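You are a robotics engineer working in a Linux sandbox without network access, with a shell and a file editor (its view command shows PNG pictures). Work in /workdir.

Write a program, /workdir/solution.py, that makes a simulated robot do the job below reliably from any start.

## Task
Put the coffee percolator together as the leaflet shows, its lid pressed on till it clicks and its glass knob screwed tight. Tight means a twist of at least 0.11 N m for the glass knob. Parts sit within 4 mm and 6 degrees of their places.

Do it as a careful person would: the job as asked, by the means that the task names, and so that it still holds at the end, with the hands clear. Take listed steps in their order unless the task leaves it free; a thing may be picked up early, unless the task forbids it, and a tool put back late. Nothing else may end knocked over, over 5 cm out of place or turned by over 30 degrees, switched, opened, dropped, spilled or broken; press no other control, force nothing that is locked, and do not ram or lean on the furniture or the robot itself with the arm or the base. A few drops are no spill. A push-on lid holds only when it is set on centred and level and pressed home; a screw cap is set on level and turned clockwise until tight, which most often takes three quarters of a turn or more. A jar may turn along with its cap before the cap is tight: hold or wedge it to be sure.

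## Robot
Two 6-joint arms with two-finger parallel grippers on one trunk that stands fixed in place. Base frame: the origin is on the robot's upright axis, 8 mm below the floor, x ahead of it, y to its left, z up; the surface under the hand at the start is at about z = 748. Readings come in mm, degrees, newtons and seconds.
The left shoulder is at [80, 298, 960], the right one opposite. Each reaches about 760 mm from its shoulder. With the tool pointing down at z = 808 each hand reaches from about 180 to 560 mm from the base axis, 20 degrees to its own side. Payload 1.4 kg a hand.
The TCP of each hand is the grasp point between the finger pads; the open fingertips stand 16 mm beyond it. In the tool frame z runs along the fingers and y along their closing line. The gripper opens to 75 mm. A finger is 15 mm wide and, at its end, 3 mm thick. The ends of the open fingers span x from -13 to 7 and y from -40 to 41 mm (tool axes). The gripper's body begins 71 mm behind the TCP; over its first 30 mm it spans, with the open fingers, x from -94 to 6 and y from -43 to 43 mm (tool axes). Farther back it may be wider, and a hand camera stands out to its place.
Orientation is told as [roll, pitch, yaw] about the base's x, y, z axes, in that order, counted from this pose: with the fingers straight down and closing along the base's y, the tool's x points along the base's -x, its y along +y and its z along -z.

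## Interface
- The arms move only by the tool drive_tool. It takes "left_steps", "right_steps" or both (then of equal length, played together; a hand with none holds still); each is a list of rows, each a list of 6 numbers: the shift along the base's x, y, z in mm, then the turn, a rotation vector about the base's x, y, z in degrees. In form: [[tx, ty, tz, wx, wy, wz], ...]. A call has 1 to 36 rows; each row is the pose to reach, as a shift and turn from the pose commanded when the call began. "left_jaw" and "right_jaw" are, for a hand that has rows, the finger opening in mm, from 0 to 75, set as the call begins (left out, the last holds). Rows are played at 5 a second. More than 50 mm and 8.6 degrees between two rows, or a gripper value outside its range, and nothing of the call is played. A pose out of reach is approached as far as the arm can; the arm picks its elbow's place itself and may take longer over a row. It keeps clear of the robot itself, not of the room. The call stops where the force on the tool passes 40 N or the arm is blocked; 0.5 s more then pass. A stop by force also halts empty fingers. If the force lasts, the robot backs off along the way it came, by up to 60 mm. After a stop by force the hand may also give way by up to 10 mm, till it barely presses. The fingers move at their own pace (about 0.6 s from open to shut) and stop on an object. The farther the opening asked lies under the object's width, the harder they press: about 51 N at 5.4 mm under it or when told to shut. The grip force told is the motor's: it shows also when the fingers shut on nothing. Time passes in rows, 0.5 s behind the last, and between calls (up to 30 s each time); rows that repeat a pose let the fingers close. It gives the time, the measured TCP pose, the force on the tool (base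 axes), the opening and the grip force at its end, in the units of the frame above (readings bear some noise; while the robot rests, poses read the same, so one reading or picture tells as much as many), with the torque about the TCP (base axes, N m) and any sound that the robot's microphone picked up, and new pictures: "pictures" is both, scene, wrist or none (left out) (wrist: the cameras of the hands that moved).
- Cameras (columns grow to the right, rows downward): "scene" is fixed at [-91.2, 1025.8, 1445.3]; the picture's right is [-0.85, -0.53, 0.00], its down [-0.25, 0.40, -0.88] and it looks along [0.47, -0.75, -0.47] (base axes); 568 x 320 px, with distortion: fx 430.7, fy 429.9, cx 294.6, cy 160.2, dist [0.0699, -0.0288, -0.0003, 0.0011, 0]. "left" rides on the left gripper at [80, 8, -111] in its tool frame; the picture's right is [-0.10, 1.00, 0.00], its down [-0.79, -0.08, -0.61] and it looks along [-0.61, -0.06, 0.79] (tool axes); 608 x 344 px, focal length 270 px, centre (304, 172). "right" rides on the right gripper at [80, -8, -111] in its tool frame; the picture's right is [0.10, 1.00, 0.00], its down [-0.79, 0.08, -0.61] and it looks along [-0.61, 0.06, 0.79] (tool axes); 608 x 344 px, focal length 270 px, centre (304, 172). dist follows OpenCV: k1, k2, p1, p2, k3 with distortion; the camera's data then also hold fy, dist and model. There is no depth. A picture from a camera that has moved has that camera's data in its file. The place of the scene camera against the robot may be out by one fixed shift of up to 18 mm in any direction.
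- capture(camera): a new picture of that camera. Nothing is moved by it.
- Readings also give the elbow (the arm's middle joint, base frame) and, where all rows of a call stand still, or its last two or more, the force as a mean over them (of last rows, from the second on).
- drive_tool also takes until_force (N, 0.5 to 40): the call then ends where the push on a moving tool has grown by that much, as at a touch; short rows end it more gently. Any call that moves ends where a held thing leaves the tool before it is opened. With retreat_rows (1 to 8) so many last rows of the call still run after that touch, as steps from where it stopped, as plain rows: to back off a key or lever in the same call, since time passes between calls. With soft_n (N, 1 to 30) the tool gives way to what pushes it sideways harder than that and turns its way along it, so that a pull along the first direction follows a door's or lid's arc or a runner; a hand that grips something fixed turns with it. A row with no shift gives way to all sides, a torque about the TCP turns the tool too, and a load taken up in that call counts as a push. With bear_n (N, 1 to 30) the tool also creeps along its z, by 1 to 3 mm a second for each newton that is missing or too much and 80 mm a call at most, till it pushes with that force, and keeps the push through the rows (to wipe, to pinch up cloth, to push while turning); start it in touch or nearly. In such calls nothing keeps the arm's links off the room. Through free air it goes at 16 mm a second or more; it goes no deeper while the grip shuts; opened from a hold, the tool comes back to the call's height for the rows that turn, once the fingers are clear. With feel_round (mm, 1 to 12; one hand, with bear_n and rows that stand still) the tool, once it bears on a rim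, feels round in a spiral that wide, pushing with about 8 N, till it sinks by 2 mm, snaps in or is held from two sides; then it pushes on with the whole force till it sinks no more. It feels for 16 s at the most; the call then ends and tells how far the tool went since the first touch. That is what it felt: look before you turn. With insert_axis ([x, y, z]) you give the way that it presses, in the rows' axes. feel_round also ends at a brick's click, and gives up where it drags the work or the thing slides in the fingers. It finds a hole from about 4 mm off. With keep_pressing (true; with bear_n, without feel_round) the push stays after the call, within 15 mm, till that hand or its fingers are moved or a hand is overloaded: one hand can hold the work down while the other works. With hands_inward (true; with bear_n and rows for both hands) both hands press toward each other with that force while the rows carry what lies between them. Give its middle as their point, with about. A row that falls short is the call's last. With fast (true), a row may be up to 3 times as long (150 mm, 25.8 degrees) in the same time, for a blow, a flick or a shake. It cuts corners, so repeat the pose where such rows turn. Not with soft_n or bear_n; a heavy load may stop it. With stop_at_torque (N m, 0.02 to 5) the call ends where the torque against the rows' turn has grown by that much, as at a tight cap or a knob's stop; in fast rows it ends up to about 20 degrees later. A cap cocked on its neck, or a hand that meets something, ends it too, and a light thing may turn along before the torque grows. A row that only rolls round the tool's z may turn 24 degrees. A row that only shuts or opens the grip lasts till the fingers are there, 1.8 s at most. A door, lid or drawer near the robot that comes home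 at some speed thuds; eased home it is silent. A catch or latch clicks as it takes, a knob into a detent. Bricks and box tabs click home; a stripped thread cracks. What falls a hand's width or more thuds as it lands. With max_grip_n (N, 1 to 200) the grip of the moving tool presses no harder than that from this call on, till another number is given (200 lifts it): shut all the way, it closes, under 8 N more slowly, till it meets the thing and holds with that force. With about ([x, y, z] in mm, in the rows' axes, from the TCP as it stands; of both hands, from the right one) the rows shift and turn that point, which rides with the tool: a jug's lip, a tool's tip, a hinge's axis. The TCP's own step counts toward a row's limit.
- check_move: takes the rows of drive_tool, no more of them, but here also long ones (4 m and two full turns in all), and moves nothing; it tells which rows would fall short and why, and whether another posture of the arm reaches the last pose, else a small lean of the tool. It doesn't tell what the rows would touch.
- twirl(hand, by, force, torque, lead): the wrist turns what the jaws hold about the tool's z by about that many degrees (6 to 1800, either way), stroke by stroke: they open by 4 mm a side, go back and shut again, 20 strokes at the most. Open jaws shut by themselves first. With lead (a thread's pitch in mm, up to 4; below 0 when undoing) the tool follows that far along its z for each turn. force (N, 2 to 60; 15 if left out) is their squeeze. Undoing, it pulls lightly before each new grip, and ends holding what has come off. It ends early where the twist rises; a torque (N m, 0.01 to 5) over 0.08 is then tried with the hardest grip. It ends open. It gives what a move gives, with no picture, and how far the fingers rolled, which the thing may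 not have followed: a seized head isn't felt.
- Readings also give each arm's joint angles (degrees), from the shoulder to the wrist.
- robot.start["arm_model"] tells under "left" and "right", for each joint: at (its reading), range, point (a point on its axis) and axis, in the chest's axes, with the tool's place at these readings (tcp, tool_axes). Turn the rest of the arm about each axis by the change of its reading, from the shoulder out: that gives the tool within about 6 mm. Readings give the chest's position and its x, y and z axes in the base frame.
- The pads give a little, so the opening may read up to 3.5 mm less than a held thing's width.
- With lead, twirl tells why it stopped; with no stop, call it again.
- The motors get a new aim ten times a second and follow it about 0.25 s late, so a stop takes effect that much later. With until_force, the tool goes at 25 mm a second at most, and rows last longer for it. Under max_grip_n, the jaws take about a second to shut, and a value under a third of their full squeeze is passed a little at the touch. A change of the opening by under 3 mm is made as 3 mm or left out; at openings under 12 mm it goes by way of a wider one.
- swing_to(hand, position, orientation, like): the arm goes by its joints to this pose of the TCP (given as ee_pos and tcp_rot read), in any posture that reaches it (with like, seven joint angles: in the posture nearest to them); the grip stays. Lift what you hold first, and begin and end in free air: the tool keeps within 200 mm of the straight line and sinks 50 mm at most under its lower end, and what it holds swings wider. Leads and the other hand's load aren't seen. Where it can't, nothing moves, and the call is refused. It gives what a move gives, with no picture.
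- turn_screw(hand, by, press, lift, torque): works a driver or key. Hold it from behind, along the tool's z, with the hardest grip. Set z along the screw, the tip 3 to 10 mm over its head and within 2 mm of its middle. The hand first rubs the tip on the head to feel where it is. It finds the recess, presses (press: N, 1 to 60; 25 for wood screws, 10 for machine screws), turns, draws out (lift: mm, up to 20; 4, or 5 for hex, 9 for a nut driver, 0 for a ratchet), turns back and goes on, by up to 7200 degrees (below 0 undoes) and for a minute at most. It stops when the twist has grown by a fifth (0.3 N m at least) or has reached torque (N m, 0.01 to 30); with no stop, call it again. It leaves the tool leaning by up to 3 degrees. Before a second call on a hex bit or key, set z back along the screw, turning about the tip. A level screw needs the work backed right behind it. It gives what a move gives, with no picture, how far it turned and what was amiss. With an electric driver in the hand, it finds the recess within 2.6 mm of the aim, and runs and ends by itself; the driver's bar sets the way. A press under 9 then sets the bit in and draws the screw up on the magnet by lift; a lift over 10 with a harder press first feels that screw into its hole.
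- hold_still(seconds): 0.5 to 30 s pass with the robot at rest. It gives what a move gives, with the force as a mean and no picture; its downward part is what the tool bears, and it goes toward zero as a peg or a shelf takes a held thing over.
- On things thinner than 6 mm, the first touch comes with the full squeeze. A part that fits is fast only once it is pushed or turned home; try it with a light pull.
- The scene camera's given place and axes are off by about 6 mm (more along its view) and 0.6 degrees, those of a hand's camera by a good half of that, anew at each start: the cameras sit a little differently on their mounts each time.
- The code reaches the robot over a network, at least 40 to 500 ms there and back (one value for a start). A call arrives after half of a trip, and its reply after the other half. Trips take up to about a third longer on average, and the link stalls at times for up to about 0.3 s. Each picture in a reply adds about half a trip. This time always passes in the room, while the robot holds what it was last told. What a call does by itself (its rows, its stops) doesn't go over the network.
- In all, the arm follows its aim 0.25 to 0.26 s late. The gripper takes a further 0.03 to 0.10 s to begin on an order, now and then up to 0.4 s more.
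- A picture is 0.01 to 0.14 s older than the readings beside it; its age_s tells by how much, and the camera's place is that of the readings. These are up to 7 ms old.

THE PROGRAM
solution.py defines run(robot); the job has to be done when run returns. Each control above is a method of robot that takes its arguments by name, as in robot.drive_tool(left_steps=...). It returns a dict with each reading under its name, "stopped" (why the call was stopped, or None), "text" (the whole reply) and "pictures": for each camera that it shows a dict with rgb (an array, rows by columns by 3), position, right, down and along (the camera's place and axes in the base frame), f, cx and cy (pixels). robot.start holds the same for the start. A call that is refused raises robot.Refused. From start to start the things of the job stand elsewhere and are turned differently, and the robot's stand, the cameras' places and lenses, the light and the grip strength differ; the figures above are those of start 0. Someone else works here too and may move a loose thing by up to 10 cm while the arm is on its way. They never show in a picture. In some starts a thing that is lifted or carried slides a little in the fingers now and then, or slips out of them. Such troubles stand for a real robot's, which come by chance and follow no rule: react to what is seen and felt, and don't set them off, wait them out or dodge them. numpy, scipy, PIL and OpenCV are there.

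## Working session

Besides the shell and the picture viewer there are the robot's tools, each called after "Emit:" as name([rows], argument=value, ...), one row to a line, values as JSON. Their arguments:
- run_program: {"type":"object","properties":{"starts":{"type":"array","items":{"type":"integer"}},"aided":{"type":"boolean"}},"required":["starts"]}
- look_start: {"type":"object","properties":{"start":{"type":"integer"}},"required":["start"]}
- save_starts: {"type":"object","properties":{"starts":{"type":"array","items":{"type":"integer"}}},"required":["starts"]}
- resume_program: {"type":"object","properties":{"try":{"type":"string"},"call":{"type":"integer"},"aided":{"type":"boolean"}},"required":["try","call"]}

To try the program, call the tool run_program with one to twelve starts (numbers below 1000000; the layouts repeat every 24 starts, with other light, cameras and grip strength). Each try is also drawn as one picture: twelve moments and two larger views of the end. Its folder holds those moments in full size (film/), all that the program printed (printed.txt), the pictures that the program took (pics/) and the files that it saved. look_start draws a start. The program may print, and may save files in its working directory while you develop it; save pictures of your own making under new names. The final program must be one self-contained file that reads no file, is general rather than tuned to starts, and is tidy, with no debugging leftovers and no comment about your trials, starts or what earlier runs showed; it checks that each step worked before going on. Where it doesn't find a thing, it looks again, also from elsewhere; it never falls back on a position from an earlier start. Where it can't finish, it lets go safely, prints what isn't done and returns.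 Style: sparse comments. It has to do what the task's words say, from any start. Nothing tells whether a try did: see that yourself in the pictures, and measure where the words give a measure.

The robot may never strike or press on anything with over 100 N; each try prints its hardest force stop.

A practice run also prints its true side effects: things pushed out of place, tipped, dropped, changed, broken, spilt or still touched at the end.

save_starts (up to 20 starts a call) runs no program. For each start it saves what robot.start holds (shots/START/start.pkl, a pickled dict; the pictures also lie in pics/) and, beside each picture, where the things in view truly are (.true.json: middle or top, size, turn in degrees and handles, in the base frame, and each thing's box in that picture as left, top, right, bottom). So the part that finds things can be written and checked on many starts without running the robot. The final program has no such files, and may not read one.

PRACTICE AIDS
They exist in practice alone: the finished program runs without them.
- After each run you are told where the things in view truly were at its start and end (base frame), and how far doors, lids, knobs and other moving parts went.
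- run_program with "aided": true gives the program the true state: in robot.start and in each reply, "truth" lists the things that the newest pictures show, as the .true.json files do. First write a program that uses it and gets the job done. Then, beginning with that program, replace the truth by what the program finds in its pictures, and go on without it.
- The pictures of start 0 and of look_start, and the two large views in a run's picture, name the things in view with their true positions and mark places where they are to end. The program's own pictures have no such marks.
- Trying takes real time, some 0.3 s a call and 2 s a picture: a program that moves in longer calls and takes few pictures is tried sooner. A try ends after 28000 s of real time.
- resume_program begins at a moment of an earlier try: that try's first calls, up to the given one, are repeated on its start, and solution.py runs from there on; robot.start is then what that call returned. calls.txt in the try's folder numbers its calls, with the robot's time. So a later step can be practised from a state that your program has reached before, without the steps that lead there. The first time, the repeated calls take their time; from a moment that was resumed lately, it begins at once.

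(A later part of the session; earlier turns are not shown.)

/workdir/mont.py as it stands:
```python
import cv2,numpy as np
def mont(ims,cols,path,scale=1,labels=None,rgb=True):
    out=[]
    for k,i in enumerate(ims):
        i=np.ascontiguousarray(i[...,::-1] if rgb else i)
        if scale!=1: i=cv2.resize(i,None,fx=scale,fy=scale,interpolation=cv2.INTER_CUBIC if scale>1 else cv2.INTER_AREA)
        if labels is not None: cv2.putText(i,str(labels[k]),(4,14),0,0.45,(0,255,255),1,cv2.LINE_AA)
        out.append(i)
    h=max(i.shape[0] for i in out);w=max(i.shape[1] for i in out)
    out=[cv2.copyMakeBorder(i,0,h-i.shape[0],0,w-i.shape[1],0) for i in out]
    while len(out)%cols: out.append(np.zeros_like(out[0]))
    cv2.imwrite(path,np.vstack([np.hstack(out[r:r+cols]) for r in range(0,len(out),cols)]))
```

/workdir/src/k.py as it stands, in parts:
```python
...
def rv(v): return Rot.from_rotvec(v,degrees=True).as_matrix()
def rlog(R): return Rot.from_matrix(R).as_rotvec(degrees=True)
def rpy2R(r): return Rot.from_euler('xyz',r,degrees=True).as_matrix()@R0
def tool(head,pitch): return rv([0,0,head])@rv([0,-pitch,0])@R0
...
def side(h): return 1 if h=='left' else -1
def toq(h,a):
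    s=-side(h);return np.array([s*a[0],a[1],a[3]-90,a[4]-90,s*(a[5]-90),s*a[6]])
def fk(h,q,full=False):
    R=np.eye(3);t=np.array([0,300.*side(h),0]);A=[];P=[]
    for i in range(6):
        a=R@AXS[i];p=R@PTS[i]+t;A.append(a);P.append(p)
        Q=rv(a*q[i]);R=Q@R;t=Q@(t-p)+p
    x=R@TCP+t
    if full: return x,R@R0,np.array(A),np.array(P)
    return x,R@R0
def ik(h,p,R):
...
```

View /workdir/pics/m.png

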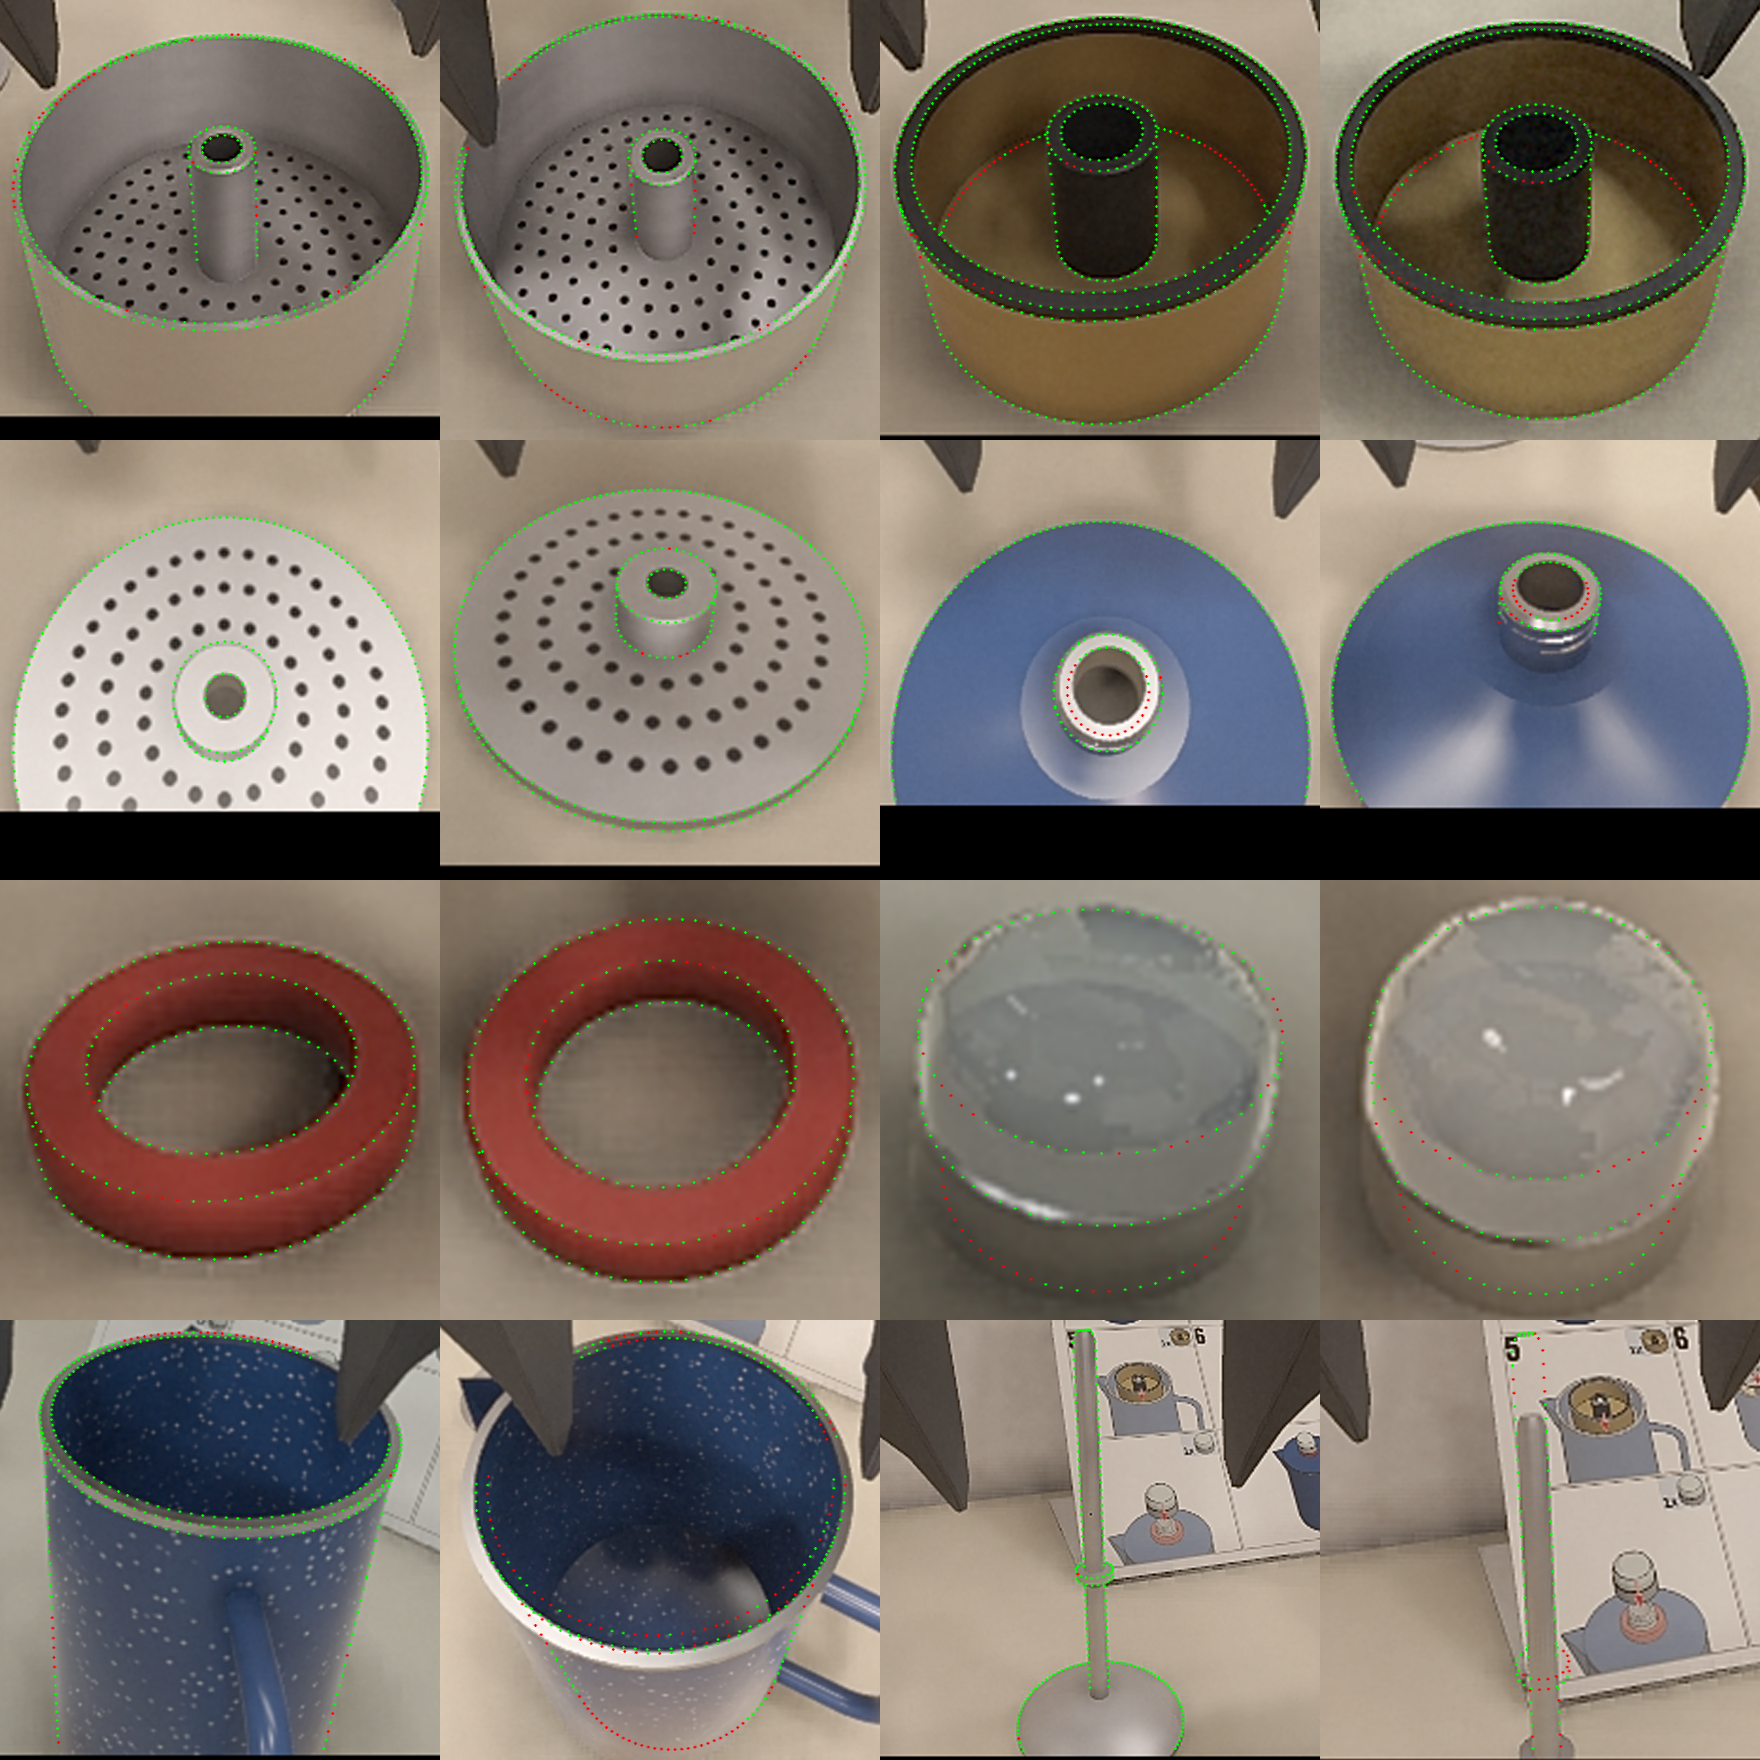

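```bash
cd /workdir
cat > t.py <<'E'
import pickle,sys
exec(open('src/k.py').read())
np.set_printoptions(precision=1,suppress=True,linewidth=190,formatter={'float':lambda x:'%6.1f'%x})
R=pickle.load(open('res.pkl','rb'))
for name,run,i,h,ja,p,Rc,c,a,ct,w in sorted(R,key=lambda r:(r[1],r[3],r[2])):
    if name in('pump stem','glass knob'): continue
    q=toq(h,ja);x,T=fk(h,q);B=rv([0,0,q[0]])
    tilt=np.degrees(np.cross(a,[0,0,1]))
    xt=ct+rv(tilt)@(x-c)
    print(run[:3],h[0],'%2d'%i,'%7s'%name.split()[-1],q[:4],'rot',(tilt@B)[:2],'objerr',(ct-c)@B,'tcp',(xt-x)@B,'%.2f'%w)
E
python3 t.py
```

```text
004 l  1  filter [ -45.4   12.8   44.0  -76.9] rot [   1.0    3.3] objerr [  -8.9   12.4  -10.3] tcp [  -5.3   11.3   -9.7] 0.82
004 l  2  filter [ -45.0   38.6    5.1  -40.5] rot [   1.0    3.0] objerr [  -8.4   11.7   -5.4] tcp [  -5.0   10.6   -7.0] 0.79
004 l  5  basket [ -29.2   33.5    9.5  -63.2] rot [   0.6    1.9] objerr [  -7.4    8.4   -8.9] tcp [  -5.0    7.6   -8.6] 0.57
004 l  6  basket [ -28.9   74.8  -68.9   -6.3] rot [   1.8    3.1] objerr [ -15.8    4.6   -7.0] tcp [ -11.3    2.0   -9.1] 0.88
004 r 17     lid [ -10.3    3.3   53.3  -76.6] rot [  -2.0   -0.7] objerr [   0.2   -2.6    6.4] tcp [  -0.8    0.5    6.3] 0.81
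004 r 18     lid [ -10.2   30.2   18.4  -45.0] rot [  -2.7   -0.6] objerr [   4.2   -2.5    3.7] tcp [   3.4    1.2    4.1] 0.79
004 r 21   plate [  -4.1   34.7   14.9  -69.5] rot [  -2.1   -1.0] objerr [  -0.9   -1.4    5.8] tcp [  -2.0    0.9    5.8] 0.75
004 r 22   plate [  -4.0   70.1  -51.0  -16.1] rot [  -2.8   -2.2] objerr [   2.3   -0.6    2.3] tcp [   0.0    2.3    4.3] 0.83
004 r 25    ring [   8.9   61.7  -33.0  -47.3] rot [  -2.5   -0.3] objerr [  -6.2    2.8   10.3] tcp [  -6.6    5.3   10.1] 0.79
004 r 27     pot [  23.7   10.3    8.6  -42.3] rot [  -2.1    0.3] objerr [  -6.0  -12.0   10.9] tcp [  -4.7   -3.3   12.2] 0.55
004 r 28     pot [  23.8   20.0    4.9  -43.2] rot [  -0.8   -0.1] objerr [  -3.5   -5.9    8.8] tcp [  -3.8   -3.2    9.0] 0.45
004 r 29     pot [  23.9   53.5  -50.0   -5.1] rot [  -0.1   -0.6] objerr [   0.8    0.1   10.4] tcp [  -1.4    0.6   10.3] 0.47
009 l  7  filter [ -13.7    9.1   47.6  -76.5] rot [  -1.5   -3.1] objerr [   5.2   -7.0    2.6] tcp [   1.7   -5.3    3.0] 0.82
009 l  8  filter [ -13.8   21.8   29.9  -54.7] rot [  -1.3   -3.1] objerr [   5.2   -6.9   -2.2] tcp [   2.0   -5.5   -1.9] 0.80
009 l 10  basket [ -18.9   25.4   28.6  -88.2] rot [  -1.3   -3.0] objerr [   2.9   -6.5    8.5] tcp [  -1.0   -4.8    7.2] 0.69
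009 l 11  basket [ -19.0   38.0    1.6  -60.2] rot [  -1.4   -3.0] objerr [   4.3   -6.6    3.4] tcp [   0.2   -4.7    3.7] 0.73
009 l 12  basket [ -19.0   54.9  -28.9  -29.3] rot [  -1.2   -3.0] objerr [   4.0   -6.5   -1.3] tcp [   0.4   -5.0   -1.1] 0.74
009 l 14    ring [ -41.5   39.2    9.0  -67.9] rot [  -0.9   -3.2] objerr [  -0.1  -10.0    4.6] tcp [  -2.4   -9.4    4.6] 0.84
009 l 15    ring [ -41.4   53.5  -19.1  -37.6] rot [  -1.1   -3.4] objerr [   1.3   -9.5    1.0] tcp [  -1.2   -8.7    1.2] 0.80
009 r 35     lid [  12.7   22.8   29.3  -69.4] rot [   0.1    0.1] objerr [   1.7   -1.7    0.0] tcp [   1.8   -1.8    0.0] 0.80
009 r 36     lid [  12.6   35.6    8.6  -44.7] rot [   0.6   -0.2] objerr [   2.0   -0.8   -1.0] tcp [   1.7   -1.5   -1.1] 0.83
009 r 38   plate [  11.0   43.8    4.5  -80.2] rot [  -0.2   -0.4] objerr [   0.8   -1.8   -0.2] tcp [   0.6   -1.6   -0.6] 0.80
009 r 39   plate [  10.9   60.9  -33.7  -45.2] rot [   0.2   -0.4] objerr [   1.6   -1.7   -1.5] tcp [   1.3   -1.9   -1.7] 0.77
009 r 40     pot [  31.0   39.7  -36.1  -26.4] rot [  -0.0   -0.1] objerr [   4.8   -1.1   -2.7] tcp [   4.5   -1.0   -2.8] 0.74
009 r 41     pot [  31.3   16.5   18.0  -66.4] rot [  -0.2   -0.5] objerr [   0.5   -0.3    0.1] tcp [  -0.7    0.3   -1.3] 0.79
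009 r 42     pot [  31.4   17.8    4.1  -54.2] rot [  -0.3   -0.3] objerr [   1.8    1.1    0.2] tcp [   0.7    2.3   -0.7] 0.69
009 r 43     pot [  31.0   44.9  -38.0  -32.7] rot [  -0.3   -0.4] objerr [   5.9   -0.9   -3.2] tcp [   4.5    0.2   -3.6] 0.79
```

```bash
cd /workdir; cat > t.py <<'E'
import pickle,sys
exec(open('src/k.py').read())
np.set_printoptions(precision=3,suppress=True,linewidth=190)
for r in ['005_start2','005_start13']:
  L=pickle.load(open(f'runs/{r}/log.pkl','rb'))
  for h in ['left','right']:
    lag=[];tau=[]
    for l in L:
        q=toq(h,l[1][h+'_joint angles']);lag.append(ik(h,*l[0][h])[0]-q)
        x,R,A,P=fk(h,q,True)
        tau.append(np.cross(A,x-P)@l[1][h+'_ft_force']/1000+A@l[1][h+'_wrist_torque'])
    lag=np.array(lag);tau=np.array(tau)
    f=np.array([np.polyfit(lag[:,j],tau[:,j],1) for j in range(6)])
    print(h,'Nm/deg',f[:,0],'off',f[:,1],'res',(tau-lag*f[:,0]-f[:,1]).std(0))
E
python3 t.py
```

```text
left Nm/deg [-0.526  0.253 -1.171  0.781  0.074 -0.112] off [ 0.008  0.05   0.09   0.239 -0.    -0.002] res [0.22  0.44  0.382 0.352 0.092 0.042]
right Nm/deg [-0.184  0.403 -1.247  0.669 -0.    -0.025] off [-0.056  0.206  0.002  0.426  0.031 -0.002] res [0.215 0.244 0.425 0.739 0.094 0.035]
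left Nm/deg [-0.477  0.227 -1.078  0.656  0.056 -0.115] off [-0.027 -0.048 -0.035  0.258 -0.005 -0.001] res [0.211 0.436 0.465 0.396 0.089 0.029]
right Nm/deg [-0.353  0.278 -1.145  0.742  0.008 -0.035] off [ 0.067  0.18   0.086  0.341 -0.014  0.01 ] res [0.209 0.29  0.519 0.65  0.102 0.032]
```

```bash
cd /workdir
cat > src/x4.py <<'E'
import pickle, os, time, sys
LOG=[]
UP=np.array([0.35,1.2,1.2,1.3,1.0,0.75]);DN=np.array([0.35,1.6,1.1,1.3,1.0,0.75])
def run(robot):
    np.set_printoptions(precision=1,suppress=True,linewidth=170)
    last=robot.start
    T={t['name']:t for t in last['truth']}
    rng=np.random.default_rng(int(last['left_ee_pos'][0]*10))
    cmd={h:(np.array(last[h+'_ee_pos']),rpy2R(last[h+'_tcp_rot'])) for h in['left','right']}
    def go(h,p,R,jaw=None,speed=40,pic='none',tag=''):
        nonlocal last
        p=np.array(p,float)
        q0=toq(h,last[h+'_joint angles']);p0,Q0=fk(h,q0);d=p-p0;w=rlog(R@Q0.T)
        qe,reach=ik(h,p,R)
        n=int(max(2,np.ceil(np.linalg.norm(d)/speed),np.ceil(np.linalg.norm(w)/7),np.abs(qe-q0).max()/8))
        n=min(n,32)
        qs=np.array([q0]+[ik(h,p0+d*s,rv(w*s)@Q0)[0] for s in np.arange(1,n+1)/n])
        if reach>500 or reach<250 or qs[1:,3].max()>-4.5 or abs(qs[:,4]).max()>80: return False
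        v=np.diff(qs,axis=0);ff=np.tanh(v*n/0.2);ff=ff*np.where(ff>0,UP,DN)
        qc=list(qs[1:]+ff);qc+=[qc[-1]]+[qs[-1]]
        c,C=cmd[h];rows=[]
        for q in qc:
            a,A=fk(h,q);rows.append(list(np.r_[a-c,rlog(A@C.T)]))
        cmd[h]=(a,A);kw={h+'_steps':rows}
        if jaw is not None: kw[h+'_jaw']=jaw
        last=robot.drive_tool(fast=True,pictures=pic,**kw)
        x=[l for l in last['text'].split('\n') if not l.startswith(('left_','right_','chest','clock','left joints','right joints','pictures'))]
        if x or last['stopped']: print(tag,h,x,last['stopped'])
        if pic!='none': LOG.append((tag,h,last,qs))
        return True
    for h in cmd: LOG.append(('start',h,last,None))
    for h in cmd:
        if last[h+'_ee_pos'][2]<980: go(h,np.r_[last[h+'_ee_pos'][:2],990]-[60,0,0],tool(0,5))
        go(h,[290,300*side(h),1000],tool(0,3),pic='wrist',tag='home')
    for h in cmd:
        s=side(h);b=np.array([60,300*s,0])
        for br,r,z,pt,yaw in [(-35,250,1005,3,0),(-38,400,1005,15,0),(-5,400,1005,15,0),(-20,440,985,20,-20)]:
            if not go(h,b+rv([0,0,br*s])@[r,0,z],tool((br+yaw)*s,pt),jaw=0,pic='wrist',tag='survey'): print('skip',br,r)
        k=0
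        for i in range(200):
            p=b+rv([0,0,rng.uniform(-40,10)*s])@[rng.uniform(280,480),0,rng.uniform(975,1030)]
            n=rng.choice([n for n in['percolator pot','percolator lid','mesh filter','coffee basket'] if n in T])
            d=T[n]['centre']-p;hd=np.degrees(np.arctan2(d[1],d[0]));pt=np.degrees(np.arctan2(np.hypot(*d[:2])+110,80-d[2]))-25
            if abs(hd)<85 and 0<pt<45 and np.linalg.norm(d)<330 and go(h,p,tool(hd,pt),pic='wrist',tag='rand'): k+=1
            if k==4: break
        go(h,[290,300*s,1000],tool(0,10),jaw=40,pic='wrist',tag='jaw')
    r=robot.swing_to(hand='right',position=[290,-300,1000],orientation=[0,-10,0]);print(r['right_ee_pos'],r['clock']-last['clock'],r['stopped'])
    last=robot.swing_to(hand='right',position=[330,-280,1000],orientation=[0,-15,0]);print(last['right_ee_pos'])
    cmd['right']=(np.array([330,-280,1000.]),tool(0,15))
    go(h,[400,-350,980],tool(0,20));print(last['right_ee_pos'],last['right_tcp_rot'])
    pickle.dump(LOG,open('log.pkl','wb'))
E
cat src/k.py src/x4.py > solution.py
```

```text
(no output)
```

Emit:
run_program(starts=[24,25,26,27,28,29,30,31,32,33,34,35], aided=true)

```text
start 24: the program ran to its end; ended at 56 s after 24 calls; force stops 0; side effects: none; picture: runs/010_start24/film.png
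truly, at the start (base frame, mm): percolator pot middle [516.0, 197.0, 820.0], turned 87.0 degrees; pump stem middle [650.0, 265.0, 824.0], turned -135.0 degrees; stem spring middle [445.0, 356.0, 755.0], turned 36.0 degrees; coffee basket middle [665.0, -7.0, 765.0], turned 87.0 degrees; mesh filter middle [353.0, 350.0, 762.0], turned -1.0 degrees; spreader plate middle [641.0, -140.0, 752.0], turned 65.0 degrees; seal ring middle [449.0, -15.0, 749.0], turned -97.0 degrees; percolator lid middle [466.0, -188.0, 764.0], turned 129.0 degrees; glass knob middle [376.0, -59.0, 761.0], turned -144.0 degrees; rubber grommet middle [449.0, -403.0, 752.0], turned -86.0 degrees; rubber grommet middle [453.0, -455.0, 752.0], turned -86.0 degrees; large burner cap middle [533.0, -386.0, 749.0], turned -86.0 degrees; burner thumb nut middle [458.0, -512.0, 751.0], turned -86.0 degrees; large flame ring middle [535.0, -475.0, 750.0], turned -86.0 degrees; drip bowl middle [658.0, -372.0, 751.0], turned -86.0 degrees; large burner head middle [542.0, -563.0, 756.0], turned -86.0 degrees
truly, at the end (base frame, mm): percolator pot middle [516.0, 197.0, 820.0], turned 87.0 degrees; pump stem middle [650.0, 265.0, 824.0], turned -135.0 degrees; stem spring middle [445.0, 356.0, 755.0], turned 36.0 degrees; coffee basket middle [665.0, -7.0, 765.0], turned 87.0 degrees; mesh filter middle [353.0, 350.0, 762.0], turned -1.0 degrees; spreader plate middle [641.0, -140.0, 752.0], turned 65.0 degrees; seal ring middle [449.0, -15.0, 749.0], turned -97.0 degrees; percolator lid middle [466.0, -188.0, 764.0], turned 129.0 degrees; glass knob middle [376.0, -59.0, 761.0], turned -144.0 degrees; rubber grommet middle [449.0, -403.0, 752.0], turned -86.0 degrees; rubber grommet middle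 [453.0, -455.0, 752.0], turned -86.0 degrees; large burner cap middle [533.0, -386.0, 749.0], turned -86.0 degrees; burner thumb nut middle [458.0, -512.0, 751.0], turned -86.0 degrees; large flame ring middle [535.0, -475.0, 750.0], turned -86.0 degrees; cover thumb nut middle [356.0, 511.0, 751.0], turned -86.0 degrees; large burner head middle [542.0, -563.0, 756.0], turned -86.0 degrees
[287.7, -301.0, 999.5] 1.0 None
[318.2, -282.8, 997.2]
[397.5, -351.3, 976.7] [-0.2, -19.4, -0.5]

start 25: the program ran to its end; ended at 57 s after 23 calls; force stops 0; side effects: none; picture: runs/010_start25/film.png
truly, at the start (base frame, mm): percolator pot middle [616.0, 92.0, 818.0], turned -77.0 degrees; pump stem middle [465.0, 58.0, 822.0], turned 141.0 degrees; stem spring middle [374.0, 140.0, 753.0], turned 149.0 degrees; coffee basket middle [509.0, 265.0, 763.0], turned 166.0 degrees; mesh filter middle [362.0, 267.0, 760.0], turned 157.0 degrees; spreader plate middle [620.0, -122.0, 750.0], turned 90.0 degrees; seal ring middle [428.0, 157.0, 747.0], turned 121.0 degrees; percolator lid middle [442.0, -160.0, 762.0], turned -169.0 degrees; glass knob middle [363.0, 51.0, 759.0], turned -9.0 degrees; cover thumb nut middle [370.0, 484.0, 749.0], turned -88.0 degrees; panel cover middle [547.0, 436.0, 775.0], turned 2.0 degrees
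truly, at the end (base frame, mm): percolator pot middle [616.0, 92.0, 818.0], turned -77.0 degrees; pump stem middle [465.0, 58.0, 822.0], turned 141.0 degrees; stem spring middle [374.0, 140.0, 753.0], turned 149.0 degrees; coffee basket middle [509.0, 265.0, 763.0], turned 166.0 degrees; mesh filter middle [362.0, 267.0, 760.0], turned 157.0 degrees; spreader plate middle [620.0, -122.0, 750.0], turned 90.0 degrees; seal ring middle [428.0, 157.0, 747.0], turned 121.0 degrees; percolator lid middle [442.0, -160.0, 762.0], turned -169.0 degrees; glass knob middle [363.0, 51.0, 759.0], turned -9.0 degrees; rubber grommet middle [431.0, -433.0, 750.0], turned -88.0 degrees; rubber grommet middle [433.0, -485.0, 750.0], turned -88.0 degrees; large burner cap middle [516.0, -418.0, 747.0], turned -88.0 degrees; burner thumb nut middle [436.0, -542.0, 749.0], turned -88.0 degrees; large flame ring middle [514.0, -508.0, 748.0], turned -88.0 degrees; cover thumb nut middle [370.0, 484.0, 749.0], turned -88.0 degrees; drip bowl middle [640.0, -408.0, 749.0], turned -88.0 degrees
[289.2, -299.7, 999.9] 0.8000000000000043 None
[317.9, -280.8, 997.7]
[397.9, -349.2, 977.7] [0.0, -19.5, -0.8]

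start 26: the program ran to its end; ended at 54 s after 23 calls; force stops 0; side effects: none; picture: runs/010_start26/film.png
truly, at the start (base frame, mm): percolator pot middle [490.0, -73.0, 813.0], turned 9.0 degrees; pump stem middle [556.0, 93.0, 817.0], turned -23.0 degrees; stem spring middle [288.0, -274.0, 748.0], turned -76.0 degrees; coffee basket middle [357.0, 196.0, 758.0], turned -12.0 degrees; mesh filter middle [329.0, 7.0, 755.0], turned -176.0 degrees; spreader plate middle [541.0, -206.0, 745.0], turned -85.0 degrees; seal ring middle [379.0, 96.0, 742.0], turned -93.0 degrees; percolator lid middle [396.0, -226.0, 757.0], turned -83.0 degrees; glass knob middle [351.0, -99.0, 754.0], turned 10.0 degrees; cover thumb nut middle [311.0, 384.0, 744.0], turned -87.0 degrees; panel cover middle [489.0, 337.0, 770.0], turned 3.0 degrees
truly, at the end (base frame, mm): percolator pot middle [490.0, -73.0, 813.0], turned 9.0 degrees; pump stem middle [556.0, 93.0, 817.0], turned -23.0 degrees; stem spring middle [288.0, -274.0, 748.0], turned -76.0 degrees; coffee basket middle [357.0, 196.0, 758.0], turned -12.0 degrees; mesh filter middle [329.0, 7.0, 755.0], turned -176.0 degrees; spreader plate middle [541.0, -206.0, 745.0], turned -85.0 degrees; seal ring middle [379.0, 96.0, 742.0], turned -93.0 degrees; percolator lid middle [396.0, -226.0, 757.0], turned -83.0 degrees; glass knob middle [351.0, -99.0, 754.0], turned 10.0 degrees; cover thumb nut middle [311.0, 384.0, 744.0], turned -87.0 degrees; large burner cap middle [462.0, -518.0, 742.0], turned -87.0 degrees; cover thumb nut middle [308.0, 459.0, 744.0], turned -87.0 degrees; panel cover middle [489.0, 337.0, 770.0], turned 3.0 degrees; drip bowl middle [587.0, -507.0, 744.0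], turned -87.0 degrees; large flame ring middle [462.0, -607.0, 743.0], turned -87.0 degrees; fuse panel middle [474.0, 556.0, 789.0], turned -87.0 degrees
[287.9, -299.6, 1001.2] 1.1000000000000014 None
[317.5, -280.7, 996.6]
[397.0, -349.3, 976.4] [-0.1, -19.0, -0.2]

start 27: the program ran to its end; ended at 48 s after 23 calls; force stops 0; side effects: none; picture: runs/010_start27/film.png
truly, at the start (base frame, mm): percolator pot middle [621.0, -90.0, 819.0], turned 28.0 degrees; pump stem middle [741.0, 76.0, 822.0], turned -103.0 degrees; stem spring middle [478.0, -138.0, 754.0], turned -141.0 degrees; coffee basket middle [490.0, 202.0, 764.0], turned -12.0 degrees; mesh filter middle [459.0, 39.0, 761.0], turned -174.0 degrees; spreader plate middle [739.0, -279.0, 751.0], turned 55.0 degrees; seal ring middle [446.0, -191.0, 748.0], turned -6.0 degrees; percolator lid middle [553.0, -288.0, 763.0], turned 112.0 degrees; glass knob middle [556.0, 94.0, 760.0], turned -95.0 degrees; rubber grommet middle [470.0, -567.0, 750.0], turned -94.0 degrees; cover thumb nut middle [522.0, 425.0, 750.0], turned -94.0 degrees; cover thumb nut middle [516.0, 350.0, 750.0], turned -94.0 degrees; burner thumb nut middle [462.0, -676.0, 750.0], turned -94.0 degrees; large burner cap middle [556.0, -563.0, 748.0], turned -94.0 degrees; spares holder middle [542.0, 624.0, 753.0], turned -94.0 degrees
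truly, at the end (base frame, mm): percolator pot middle [621.0, -90.0, 819.0], turned 28.0 degrees; pump stem middle [741.0, 76.0, 822.0], turned -103.0 degrees; stem spring middle [478.0, -138.0, 754.0], turned -141.0 degrees; coffee basket middle [490.0, 202.0, 764.0], turned -12.0 degrees; mesh filter middle [459.0, 39.0, 761.0], turned -174.0 degrees; spreader plate middle [739.0, -279.0, 751.0], turned 55.0 degrees; seal ring middle [446.0, -191.0, 748.0], turned -6.0 degrees; percolator lid middle [553.0, -288.0, 763.0], turned 112.0 degrees; glass knob middle [556.0, 94.0, 760.0], turned -95.0 degrees; rubber grommet middle [470.0, -567.0, 750.0], turned -94.0 degrees; large burner cap middle [556.0, -563.0, 748.0], turned -94.0 degrees; rubber grommet middle [466.0, -619.0, 750.0], turned -94.0 degrees; cover thumb nut middle [522.0, 425.0, 750.0], turned -94.0 degrees; burner thumb nut middle [462.0, -676.0, 750.0], turned -94.0 degrees; large flame ring middle [544.0, -651.0, 748.0], turned -94.0 degrees; drip bowl middle [681.0, -567.0, 750.0], turned -94.0 degrees
[286.8, -297.3, 1000.3] 0.8000000000000043 None
[317.5, -280.9, 997.9]
[396.9, -350.0, 978.2] [0.0, -19.5, -0.8]

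start 28: the program ran to its end; ended at 51 s after 23 calls; force stops 0; side effects: none; picture: runs/010_start28/film.png
truly, at the start (base frame, mm): percolator pot middle [600.0, -39.0, 808.0], turned -154.0 degrees; pump stem middle [729.0, 110.0, 812.0], turned -126.0 degrees; stem spring middle [427.0, -214.0, 743.0], turned -80.0 degrees; coffee basket middle [583.0, 153.0, 753.0], turned 9.0 degrees; mesh filter middle [444.0, 175.0, 750.0], turned 130.0 degrees; spreader plate middle [682.0, -278.0, 740.0], turned -119.0 degrees; seal ring middle [397.0, -26.0, 737.0], turned -120.0 degrees; percolator lid middle [465.0, -325.0, 752.0], turned 106.0 degrees; glass knob middle [405.0, -97.0, 749.0], turned 106.0 degrees
truly, at the end (base frame, mm): percolator pot middle [600.0, -39.0, 808.0], turned -154.0 degrees; pump stem middle [729.0, 110.0, 812.0], turned -126.0 degrees; stem spring middle [427.0, -214.0, 743.0], turned -80.0 degrees; coffee basket middle [583.0, 153.0, 753.0], turned 9.0 degrees; mesh filter middle [444.0, 175.0, 750.0], turned 130.0 degrees; spreader plate middle [682.0, -278.0, 740.0], turned -119.0 degrees; seal ring middle [397.0, -26.0, 737.0], turned -120.0 degrees; percolator lid middle [465.0, -325.0, 752.0], turned 106.0 degrees; glass knob middle [405.0, -97.0, 749.0], turned 106.0 degrees; large burner cap middle [488.0, -521.0, 737.0], turned -96.0 degrees; cover thumb nut middle [469.0, 393.0, 739.0], turned -96.0 degrees; large flame ring middle [474.0, -609.0, 738.0], turned -96.0 degrees; cover thumb nut middle [476.0, 468.0, 739.0], turned -96.0 degrees; drip bowl middle [613.0, -528.0, 739.0], turned -96.0 degrees; panel cover middle [638.0, 321.0, 765.0], turned -6.0 degrees; large burner head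 middle [466.0, -696.0, 744.0], turned -96.0 degrees
[290.4, -300.5, 1002.8] 1.0 None
[317.1, -280.0, 997.3]
[398.1, -351.3, 979.6] [-0.2, -19.3, -0.4]

start 29: the program ran to its end; ended at 46 s after 23 calls; force stops 0; side effects: none; picture: runs/010_start29/film.png
truly, at the start (base frame, mm): percolator pot middle [495.0, -147.0, 820.0], turned -8.0 degrees; pump stem middle [703.0, 98.0, 823.0], turned 156.0 degrees; stem spring middle [417.0, 129.0, 755.0], turned -104.0 degrees; coffee basket middle [547.0, 7.0, 765.0], turned 127.0 degrees; mesh filter middle [528.0, 150.0, 761.0], turned 86.0 degrees; spreader plate middle [693.0, -213.0, 752.0], turned 164.0 degrees; seal ring middle [702.0, -111.0, 749.0], turned 89.0 degrees; percolator lid middle [534.0, -307.0, 764.0], turned 76.0 degrees; glass knob middle [378.0, -344.0, 760.0], turned -150.0 degrees; cover thumb nut middle [459.0, 407.0, 751.0], turned -94.0 degrees; cover thumb nut middle [453.0, 332.0, 751.0], turned -94.0 degrees; rubber grommet middle [404.0, -638.0, 751.0], turned -94.0 degrees; spares holder middle [479.0, 606.0, 754.0], turned -94.0 degrees; burner thumb nut middle [399.0, -695.0, 751.0], turned -94.0 degrees; large burner cap middle [493.0, -581.0, 749.0], turned -94.0 degrees; large flame ring middle [482.0, -670.0, 749.0], turned -94.0 degrees
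truly, at the end (base frame, mm): percolator pot middle [495.0, -147.0, 820.0], turned -8.0 degrees; pump stem middle [703.0, 98.0, 823.0], turned 156.0 degrees; stem spring middle [417.0, 129.0, 755.0], turned -104.0 degrees; coffee basket middle [547.0, 7.0, 765.0], turned 127.0 degrees; mesh filter middle [528.0, 150.0, 761.0], turned 86.0 degrees; spreader plate middle [693.0, -213.0, 752.0], turned 164.0 degrees; seal ring middle [702.0, -111.0, 749.0], turned 89.0 degrees; percolator lid middle [534.0, -307.0, 764.0], turned 76.0 degrees; glass knob middle [378.0, -344.0, 760.0], turned -150.0 degrees; cover thumb nut middle [453.0, 332.0, 751.0], turned -94.0 degrees; cover thumb nut middle [459.0, 407.0, 751.0], turned -94.0 degrees; large burner cap middle [493.0, -581.0, 749.0], turned -94.0 degrees; drip bowl middle [618.0, -586.0, 751.0], turned -94.0 degrees; large flame ring middle [482.0, -670.0, 749.0], turned -94.0 degrees; panel cover middle [623.0, 264.0, 776.0], turned -4.0 degrees; spares holder middle [479.0, 606.0, 754.0], turned -94.0 degrees
[287.7, -298.5, 998.3] 0.8000000000000043 None
[318.3, -280.0, 997.2]
[394.9, -350.2, 976.5] [-0.2, -19.3, -0.4]

start 30: the program ran to its end; ended at 49 s after 23 calls; force stops 0; side effects: none; picture: runs/010_start30/film.png
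truly, at the start (base frame, mm): percolator pot middle [573.0, -56.0, 806.0], turned -19.0 degrees; pump stem middle [678.0, 258.0, 809.0], turned -94.0 degrees; stem spring middle [421.0, 62.0, 741.0], turned -62.0 degrees; coffee basket middle [517.0, 212.0, 751.0], turned -161.0 degrees; mesh filter middle [378.0, 289.0, 747.0], turned 158.0 degrees; spreader plate middle [579.0, -211.0, 738.0], turned -87.0 degrees; seal ring middle [548.0, 88.0, 735.0], turned 54.0 degrees; percolator lid middle [388.0, -205.0, 750.0], turned 4.0 degrees; glass knob middle [316.0, 11.0, 746.0], turned -161.0 degrees; cover thumb nut middle [382.0, 442.0, 737.0], turned -90.0 degrees; panel cover middle [557.0, 386.0, 762.0], turned 0.0 degrees; cover thumb nut middle [383.0, 517.0, 737.0], turned -90.0 degrees
truly, at the end (base frame, mm): percolator pot middle [573.0, -56.0, 806.0], turned -19.0 degrees; pump stem middle [678.0, 258.0, 809.0], turned -94.0 degrees; stem spring middle [421.0, 62.0, 741.0], turned -62.0 degrees; coffee basket middle [517.0, 212.0, 751.0], turned -161.0 degrees; mesh filter middle [378.0, 289.0, 747.0], turned 158.0 degrees; spreader plate middle [579.0, -211.0, 738.0], turned -87.0 degrees; seal ring middle [548.0, 88.0, 735.0], turned 54.0 degrees; percolator lid middle [388.0, -205.0, 750.0], turned 4.0 degrees; glass knob middle [316.0, 11.0, 746.0], turned -161.0 degrees; large burner cap middle [485.0, -466.0, 735.0], turned -90.0 degrees; cover thumb nut middle [382.0, 442.0, 737.0], turned -90.0 degrees; large flame ring middle [480.0, -555.0, 735.0], turned -90.0 degrees; drip bowl middle [611.0, -462.0, 737.0], turned -90.0 degrees; cover thumb nut middle [383.0, 517.0, 737.0], turned -90.0 degrees; panel cover middle [557.0, 386.0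, 762.0], turned 0.0 degrees; large burner head middle [479.0, -643.0, 742.0], turned -90.0 degrees
[291.0, -300.9, 997.7] 0.8000000000000043 None
[317.6, -283.2, 997.9]
[398.0, -352.0, 976.7] [-0.3, -19.4, -0.4]

start 31: the program ran to its end; ended at 47 s after 23 calls; force stops 0; side effects: none; picture: runs/010_start31/film.png
truly, at the start (base frame, mm): percolator pot middle [559.0, 49.0, 812.0], turned 4.0 degrees; pump stem middle [628.0, 299.0, 815.0], turned -54.0 degrees; stem spring middle [349.0, 106.0, 747.0], turned -129.0 degrees; coffee basket middle [505.0, 238.0, 757.0], turned 117.0 degrees; mesh filter middle [357.0, 322.0, 753.0], turned 77.0 degrees; spreader plate middle [638.0, -91.0, 744.0], turned -84.0 degrees; seal ring middle [298.0, 199.0, 741.0], turned -98.0 degrees; percolator lid middle [483.0, -127.0, 756.0], turned 117.0 degrees; glass knob middle [391.0, 41.0, 752.0], turned 84.0 degrees; rubber grommet middle [444.0, -420.0, 743.0], turned -87.0 degrees; rubber grommet middle [447.0, -472.0, 743.0], turned -87.0 degrees; burner thumb nut middle [450.0, -529.0, 743.0], turned -87.0 degrees; large burner cap middle [528.0, -404.0, 741.0], turned -87.0 degrees; large flame ring middle [528.0, -493.0, 741.0], turned -87.0 degrees; cover thumb nut middle [366.0, 496.0, 743.0], turned -87.0 degrees; large burner head middle [533.0, -581.0, 748.0], turned -87.0 degrees
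truly, at the end (base frame, mm): percolator pot middle [559.0, 49.0, 812.0], turned 4.0 degrees; pump stem middle [628.0, 299.0, 815.0], turned -54.0 degrees; stem spring middle [349.0, 106.0, 747.0], turned -129.0 degrees; coffee basket middle [505.0, 238.0, 757.0], turned 117.0 degrees; mesh filter middle [357.0, 322.0, 753.0], turned 77.0 degrees; spreader plate middle [638.0, -91.0, 744.0], turned -84.0 degrees; seal ring middle [298.0, 199.0, 741.0], turned -98.0 degrees; percolator lid middle [483.0, -127.0, 756.0], turned 117.0 degrees; glass knob middle [391.0, 41.0, 752.0], turned 84.0 degrees; rubber grommet middle [444.0, -420.0, 743.0], turned -87.0 degrees; rubber grommet middle [447.0, -472.0, 743.0], turned -87.0 degrees; large burner cap middle [528.0, -404.0, 741.0], turned -87.0 degrees; burner thumb nut middle [450.0, -529.0, 743.0], turned -87.0 degrees; large flame ring middle [528.0, -493.0, 741.0], turned -87.0 degrees; cover thumb nut middle [366.0, 496.0, 743.0], turned -87.0 degrees; drip bowl middle [652.0, -392.0, 743.0], turned -87.0 degrees
[289.2, -299.0, 999.9] 0.8000000000000043 None
[317.7, -280.0, 997.1]
[396.9, -349.7, 976.0] [-0.4, -19.1, -0.2]

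start 32: the program ran to its end; ended at 60 s after 23 calls; force stops 0; side effects: none; picture: runs/010_start32/film.png
truly, at the start (base frame, mm): percolator pot middle [609.0, 73.0, 814.0], turned 8.0 degrees; pump stem middle [650.0, 308.0, 817.0], turned 147.0 degrees; stem spring middle [603.0, 181.0, 749.0], turned -1.0 degrees; coffee basket middle [465.0, 257.0, 759.0], turned -85.0 degrees; mesh filter middle [336.0, 222.0, 755.0], turned -120.0 degrees; spreader plate middle [610.0, -95.0, 746.0], turned -108.0 degrees; seal ring middle [328.0, 19.0, 743.0], turned 153.0 degrees; percolator lid middle [450.0, -207.0, 758.0], turned 79.0 degrees; glass knob middle [363.0, 131.0, 754.0], turned 2.0 degrees; cover thumb nut middle [363.0, 506.0, 745.0], turned -88.0 degrees; panel cover middle [539.0, 456.0, 770.0], turned 2.0 degrees; cover thumb nut middle [360.0, 581.0, 745.0], turned -88.0 degrees; rubber grommet middle [417.0, -412.0, 745.0], turned -88.0 degrees
truly, at the end (base frame, mm): percolator pot middle [609.0, 73.0, 814.0], turned 8.0 degrees; pump stem middle [650.0, 308.0, 817.0], turned 147.0 degrees; stem spring middle [603.0, 181.0, 749.0], turned -1.0 degrees; coffee basket middle [465.0, 257.0, 759.0], turned -85.0 degrees; mesh filter middle [336.0, 222.0, 755.0], turned -120.0 degrees; spreader plate middle [610.0, -95.0, 746.0], turned -108.0 degrees; seal ring middle [328.0, 19.0, 743.0], turned 153.0 degrees; percolator lid middle [450.0, -207.0, 758.0], turned 79.0 degrees; glass knob middle [363.0, 131.0, 754.0], turned 2.0 degrees; rubber grommet middle [417.0, -412.0, 745.0], turned -88.0 degrees; rubber grommet middle [418.0, -464.0, 745.0], turned -88.0 degrees; large burner cap middle [501.0, -398.0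, 743.0], turned -88.0 degrees; burner thumb nut middle [420.0, -521.0, 745.0], turned -88.0 degrees; large flame ring middle [499.0, -487.0, 743.0], turned -88.0 degrees; drip bowl middle [626.0, -389.0, 745.0], turned -88.0 degrees; cover thumb nut middle [363.0, 506.0, 745.0], turned -88.0 degrees
[288.9, -301.2, 999.7] 1.2000000000000028 None
[317.5, -280.2, 997.1]
[396.4, -345.9, 977.0] [-0.1, -19.3, -0.3]

start 33: the program ran to its end; ended at 49 s after 23 calls; force stops 0; side effects: none; picture: runs/010_start33/film.png
truly, at the start (base frame, mm): percolator pot middle [563.0, -59.0, 812.0], turned -156.0 degrees; pump stem middle [458.0, 131.0, 816.0], turned -20.0 degrees; stem spring middle [702.0, 57.0, 747.0], turned 93.0 degrees; coffee basket middle [305.0, -82.0, 757.0], turned -106.0 degrees; mesh filter middle [335.0, 120.0, 754.0], turned -87.0 degrees; spreader plate middle [585.0, -225.0, 744.0], turned 84.0 degrees; seal ring middle [406.0, 3.0, 741.0], turned 1.0 degrees; percolator lid middle [359.0, -309.0, 756.0], turned 166.0 degrees; glass knob middle [314.0, -179.0, 753.0], turned -108.0 degrees; cover thumb nut middle [360.0, 348.0, 743.0], turned -92.0 degrees; panel cover middle [533.0, 288.0, 769.0], turned -2.0 degrees; cover thumb nut middle [363.0, 423.0, 743.0], turned -92.0 degrees
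truly, at the end (base frame, mm): percolator pot middle [563.0, -59.0, 812.0], turned -156.0 degrees; pump stem middle [458.0, 131.0, 816.0], turned -20.0 degrees; stem spring middle [702.0, 57.0, 747.0], turned 93.0 degrees; coffee basket middle [305.0, -82.0, 757.0], turned -106.0 degrees; mesh filter middle [335.0, 120.0, 754.0], turned -87.0 degrees; spreader plate middle [585.0, -225.0, 744.0], turned 84.0 degrees; seal ring middle [406.0, 3.0, 741.0], turned 1.0 degrees; percolator lid middle [359.0, -309.0, 756.0], turned 166.0 degrees; glass knob middle [314.0, -179.0, 753.0], turned -108.0 degrees; cover thumb nut middle [360.0, 348.0, 743.0], turned -92.0 degrees; cover thumb nut middle [363.0, 423.0, 743.0], turned -92.0 degrees; large burner cap middle [441.0, -562.0, 741.0], turned -92.0 degrees; rubber grommet middle [356.0, -571.0, 744.0], turned -92.0 degrees; panel cover middle [533.0, 288.0, 769.0], turned -2.0 degrees; drip bowl middle [566.0, -561.0, 743.0], turned -92.0 degrees; rubber grommet middle [354.0, -623.0, 744.0], turned -92.0 degrees
[288.6, -303.1, 998.0] 0.8999999999999986 None
[316.4, -282.2, 997.1]
[396.1, -350.0, 974.3] [-0.1, -18.8, -0.7]

start 34: the program ran to its end; ended at 48 s after 23 calls; force stops 0; side effects: none; picture: runs/010_start34/film.png
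truly, at the start (base frame, mm): percolator pot middle [534.0, 40.0, 821.0], turned 99.0 degrees; pump stem middle [670.0, 37.0, 824.0], turned -23.0 degrees; stem spring middle [409.0, 131.0, 756.0], turned -167.0 degrees; coffee basket middle [472.0, 245.0, 766.0], turned -76.0 degrees; mesh filter middle [346.0, 296.0, 762.0], turned -156.0 degrees; seal ring middle [397.0, 51.0, 750.0], turned 153.0 degrees; percolator lid middle [479.0, -168.0, 765.0], turned 140.0 degrees; glass knob middle [355.0, 146.0, 761.0], turned 91.0 degrees; rubber grommet middle [488.0, -458.0, 752.0], turned -83.0 degrees; rubber grommet middle [493.0, -510.0, 752.0], turned -83.0 degrees; burner thumb nut middle [500.0, -567.0, 752.0], turned -83.0 degrees; cover thumb nut middle [358.0, 451.0, 752.0], turned -83.0 degrees; large burner cap middle [571.0, -438.0, 750.0], turned -83.0 degrees; large flame ring middle [576.0, -527.0, 750.0], turned -83.0 degrees; panel cover middle [538.0, 417.0, 777.0], turned 7.0 degrees; cover thumb nut middle [349.0, 526.0, 752.0], turned -83.0 degrees
truly, at the end (base frame, mm): percolator pot middle [534.0, 40.0, 821.0], turned 99.0 degrees; pump stem middle [670.0, 37.0, 824.0], turned -23.0 degrees; stem spring middle [409.0, 131.0, 756.0], turned -167.0 degrees; coffee basket middle [472.0, 245.0, 766.0], turned -76.0 degrees; mesh filter middle [346.0, 296.0, 762.0], turned -156.0 degrees; spreader plate middle [629.0, -115.0, 753.0], turned -89.0 degrees; seal ring middle [397.0, 51.0, 750.0], turned 153.0 degrees; percolator lid middle [479.0, -168.0, 765.0], turned 140.0 degrees; glass knob middle [355.0, 146.0, 761.0], turned 91.0 degrees; rubber grommet middle [488.0, -458.0, 752.0], turned -83.0 degrees; rubber grommet middle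 [493.0, -510.0, 752.0], turned -83.0 degrees; cover thumb nut middle [358.0, 451.0, 752.0], turned -83.0 degrees; large burner cap middle [571.0, -438.0, 750.0], turned -83.0 degrees; burner thumb nut middle [500.0, -567.0, 752.0], turned -83.0 degrees; large flame ring middle [576.0, -527.0, 750.0], turned -83.0 degrees; cover thumb nut middle [349.0, 526.0, 752.0], turned -83.0 degrees
[286.6, -299.5, 1001.7] 1.0 None
[318.8, -283.2, 997.1]
[396.9, -351.0, 977.0] [-0.4, -19.5, -0.4]

start 35: the program ran to its end; ended at 47 s after 23 calls; force stops 0; side effects: none; picture: runs/010_start35/film.png
truly, at the start (base frame, mm): percolator pot middle [641.0, -52.0, 821.0], turned 171.0 degrees; pump stem middle [451.0, -34.0, 824.0], turned 65.0 degrees; stem spring middle [751.0, 122.0, 756.0], turned 68.0 degrees; coffee basket middle [581.0, 98.0, 766.0], turned -108.0 degrees; mesh filter middle [427.0, 157.0, 762.0], turned 27.0 degrees; spreader plate middle [716.0, -212.0, 753.0], turned 127.0 degrees; seal ring middle [571.0, -241.0, 750.0], turned -107.0 degrees; percolator lid middle [425.0, -230.0, 765.0], turned 88.0 degrees; glass knob middle [438.0, -123.0, 761.0], turned 77.0 degrees; cover thumb nut middle [422.0, 343.0, 752.0], turned -88.0 degrees; cover thumb nut middle [419.0, 418.0, 752.0], turned -88.0 degrees; panel cover middle [599.0, 294.0, 777.0], turned 2.0 degrees
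truly, at the end (base frame, mm): percolator pot middle [641.0, -52.0, 821.0], turned 171.0 degrees; pump stem middle [451.0, -34.0, 824.0], turned 65.0 degrees; stem spring middle [751.0, 122.0, 756.0], turned 68.0 degrees; coffee basket middle [581.0, 98.0, 766.0], turned -108.0 degrees; mesh filter middle [427.0, 157.0, 762.0], turned 27.0 degrees; spreader plate middle [716.0, -212.0, 753.0], turned 127.0 degrees; seal ring middle [571.0, -241.0, 750.0], turned -107.0 degrees; percolator lid middle [425.0, -230.0, 765.0], turned 88.0 degrees; glass knob middle [438.0, -123.0, 761.0], turned 77.0 degrees; cover thumb nut middle [422.0, 343.0, 752.0], turned -88.0 degrees; cover thumb nut middle [419.0, 418.0, 752.0], turned -88.0 degrees; rubber grommet middle [478.0, -575.0, 752.0], turned -88.0 degrees; large burner cap middle [562.0, -561.0, 750.0], turned -88.0 degrees; rubber grommet middle [479.0, -626.0, 752.0], turned -88.0 degrees; panel cover middle [599.0, 294.0, 777.0], turned 2.0 degrees; large flame ring middle [560.0, -650.0, 750.0], turned -88.0 degrees
[288.5, -299.4, 1000.4] 0.7999999999999972 None
[317.6, -280.0, 997.8]
[397.6, -350.8, 977.7] [-0.3, -19.5, -0.5]
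```

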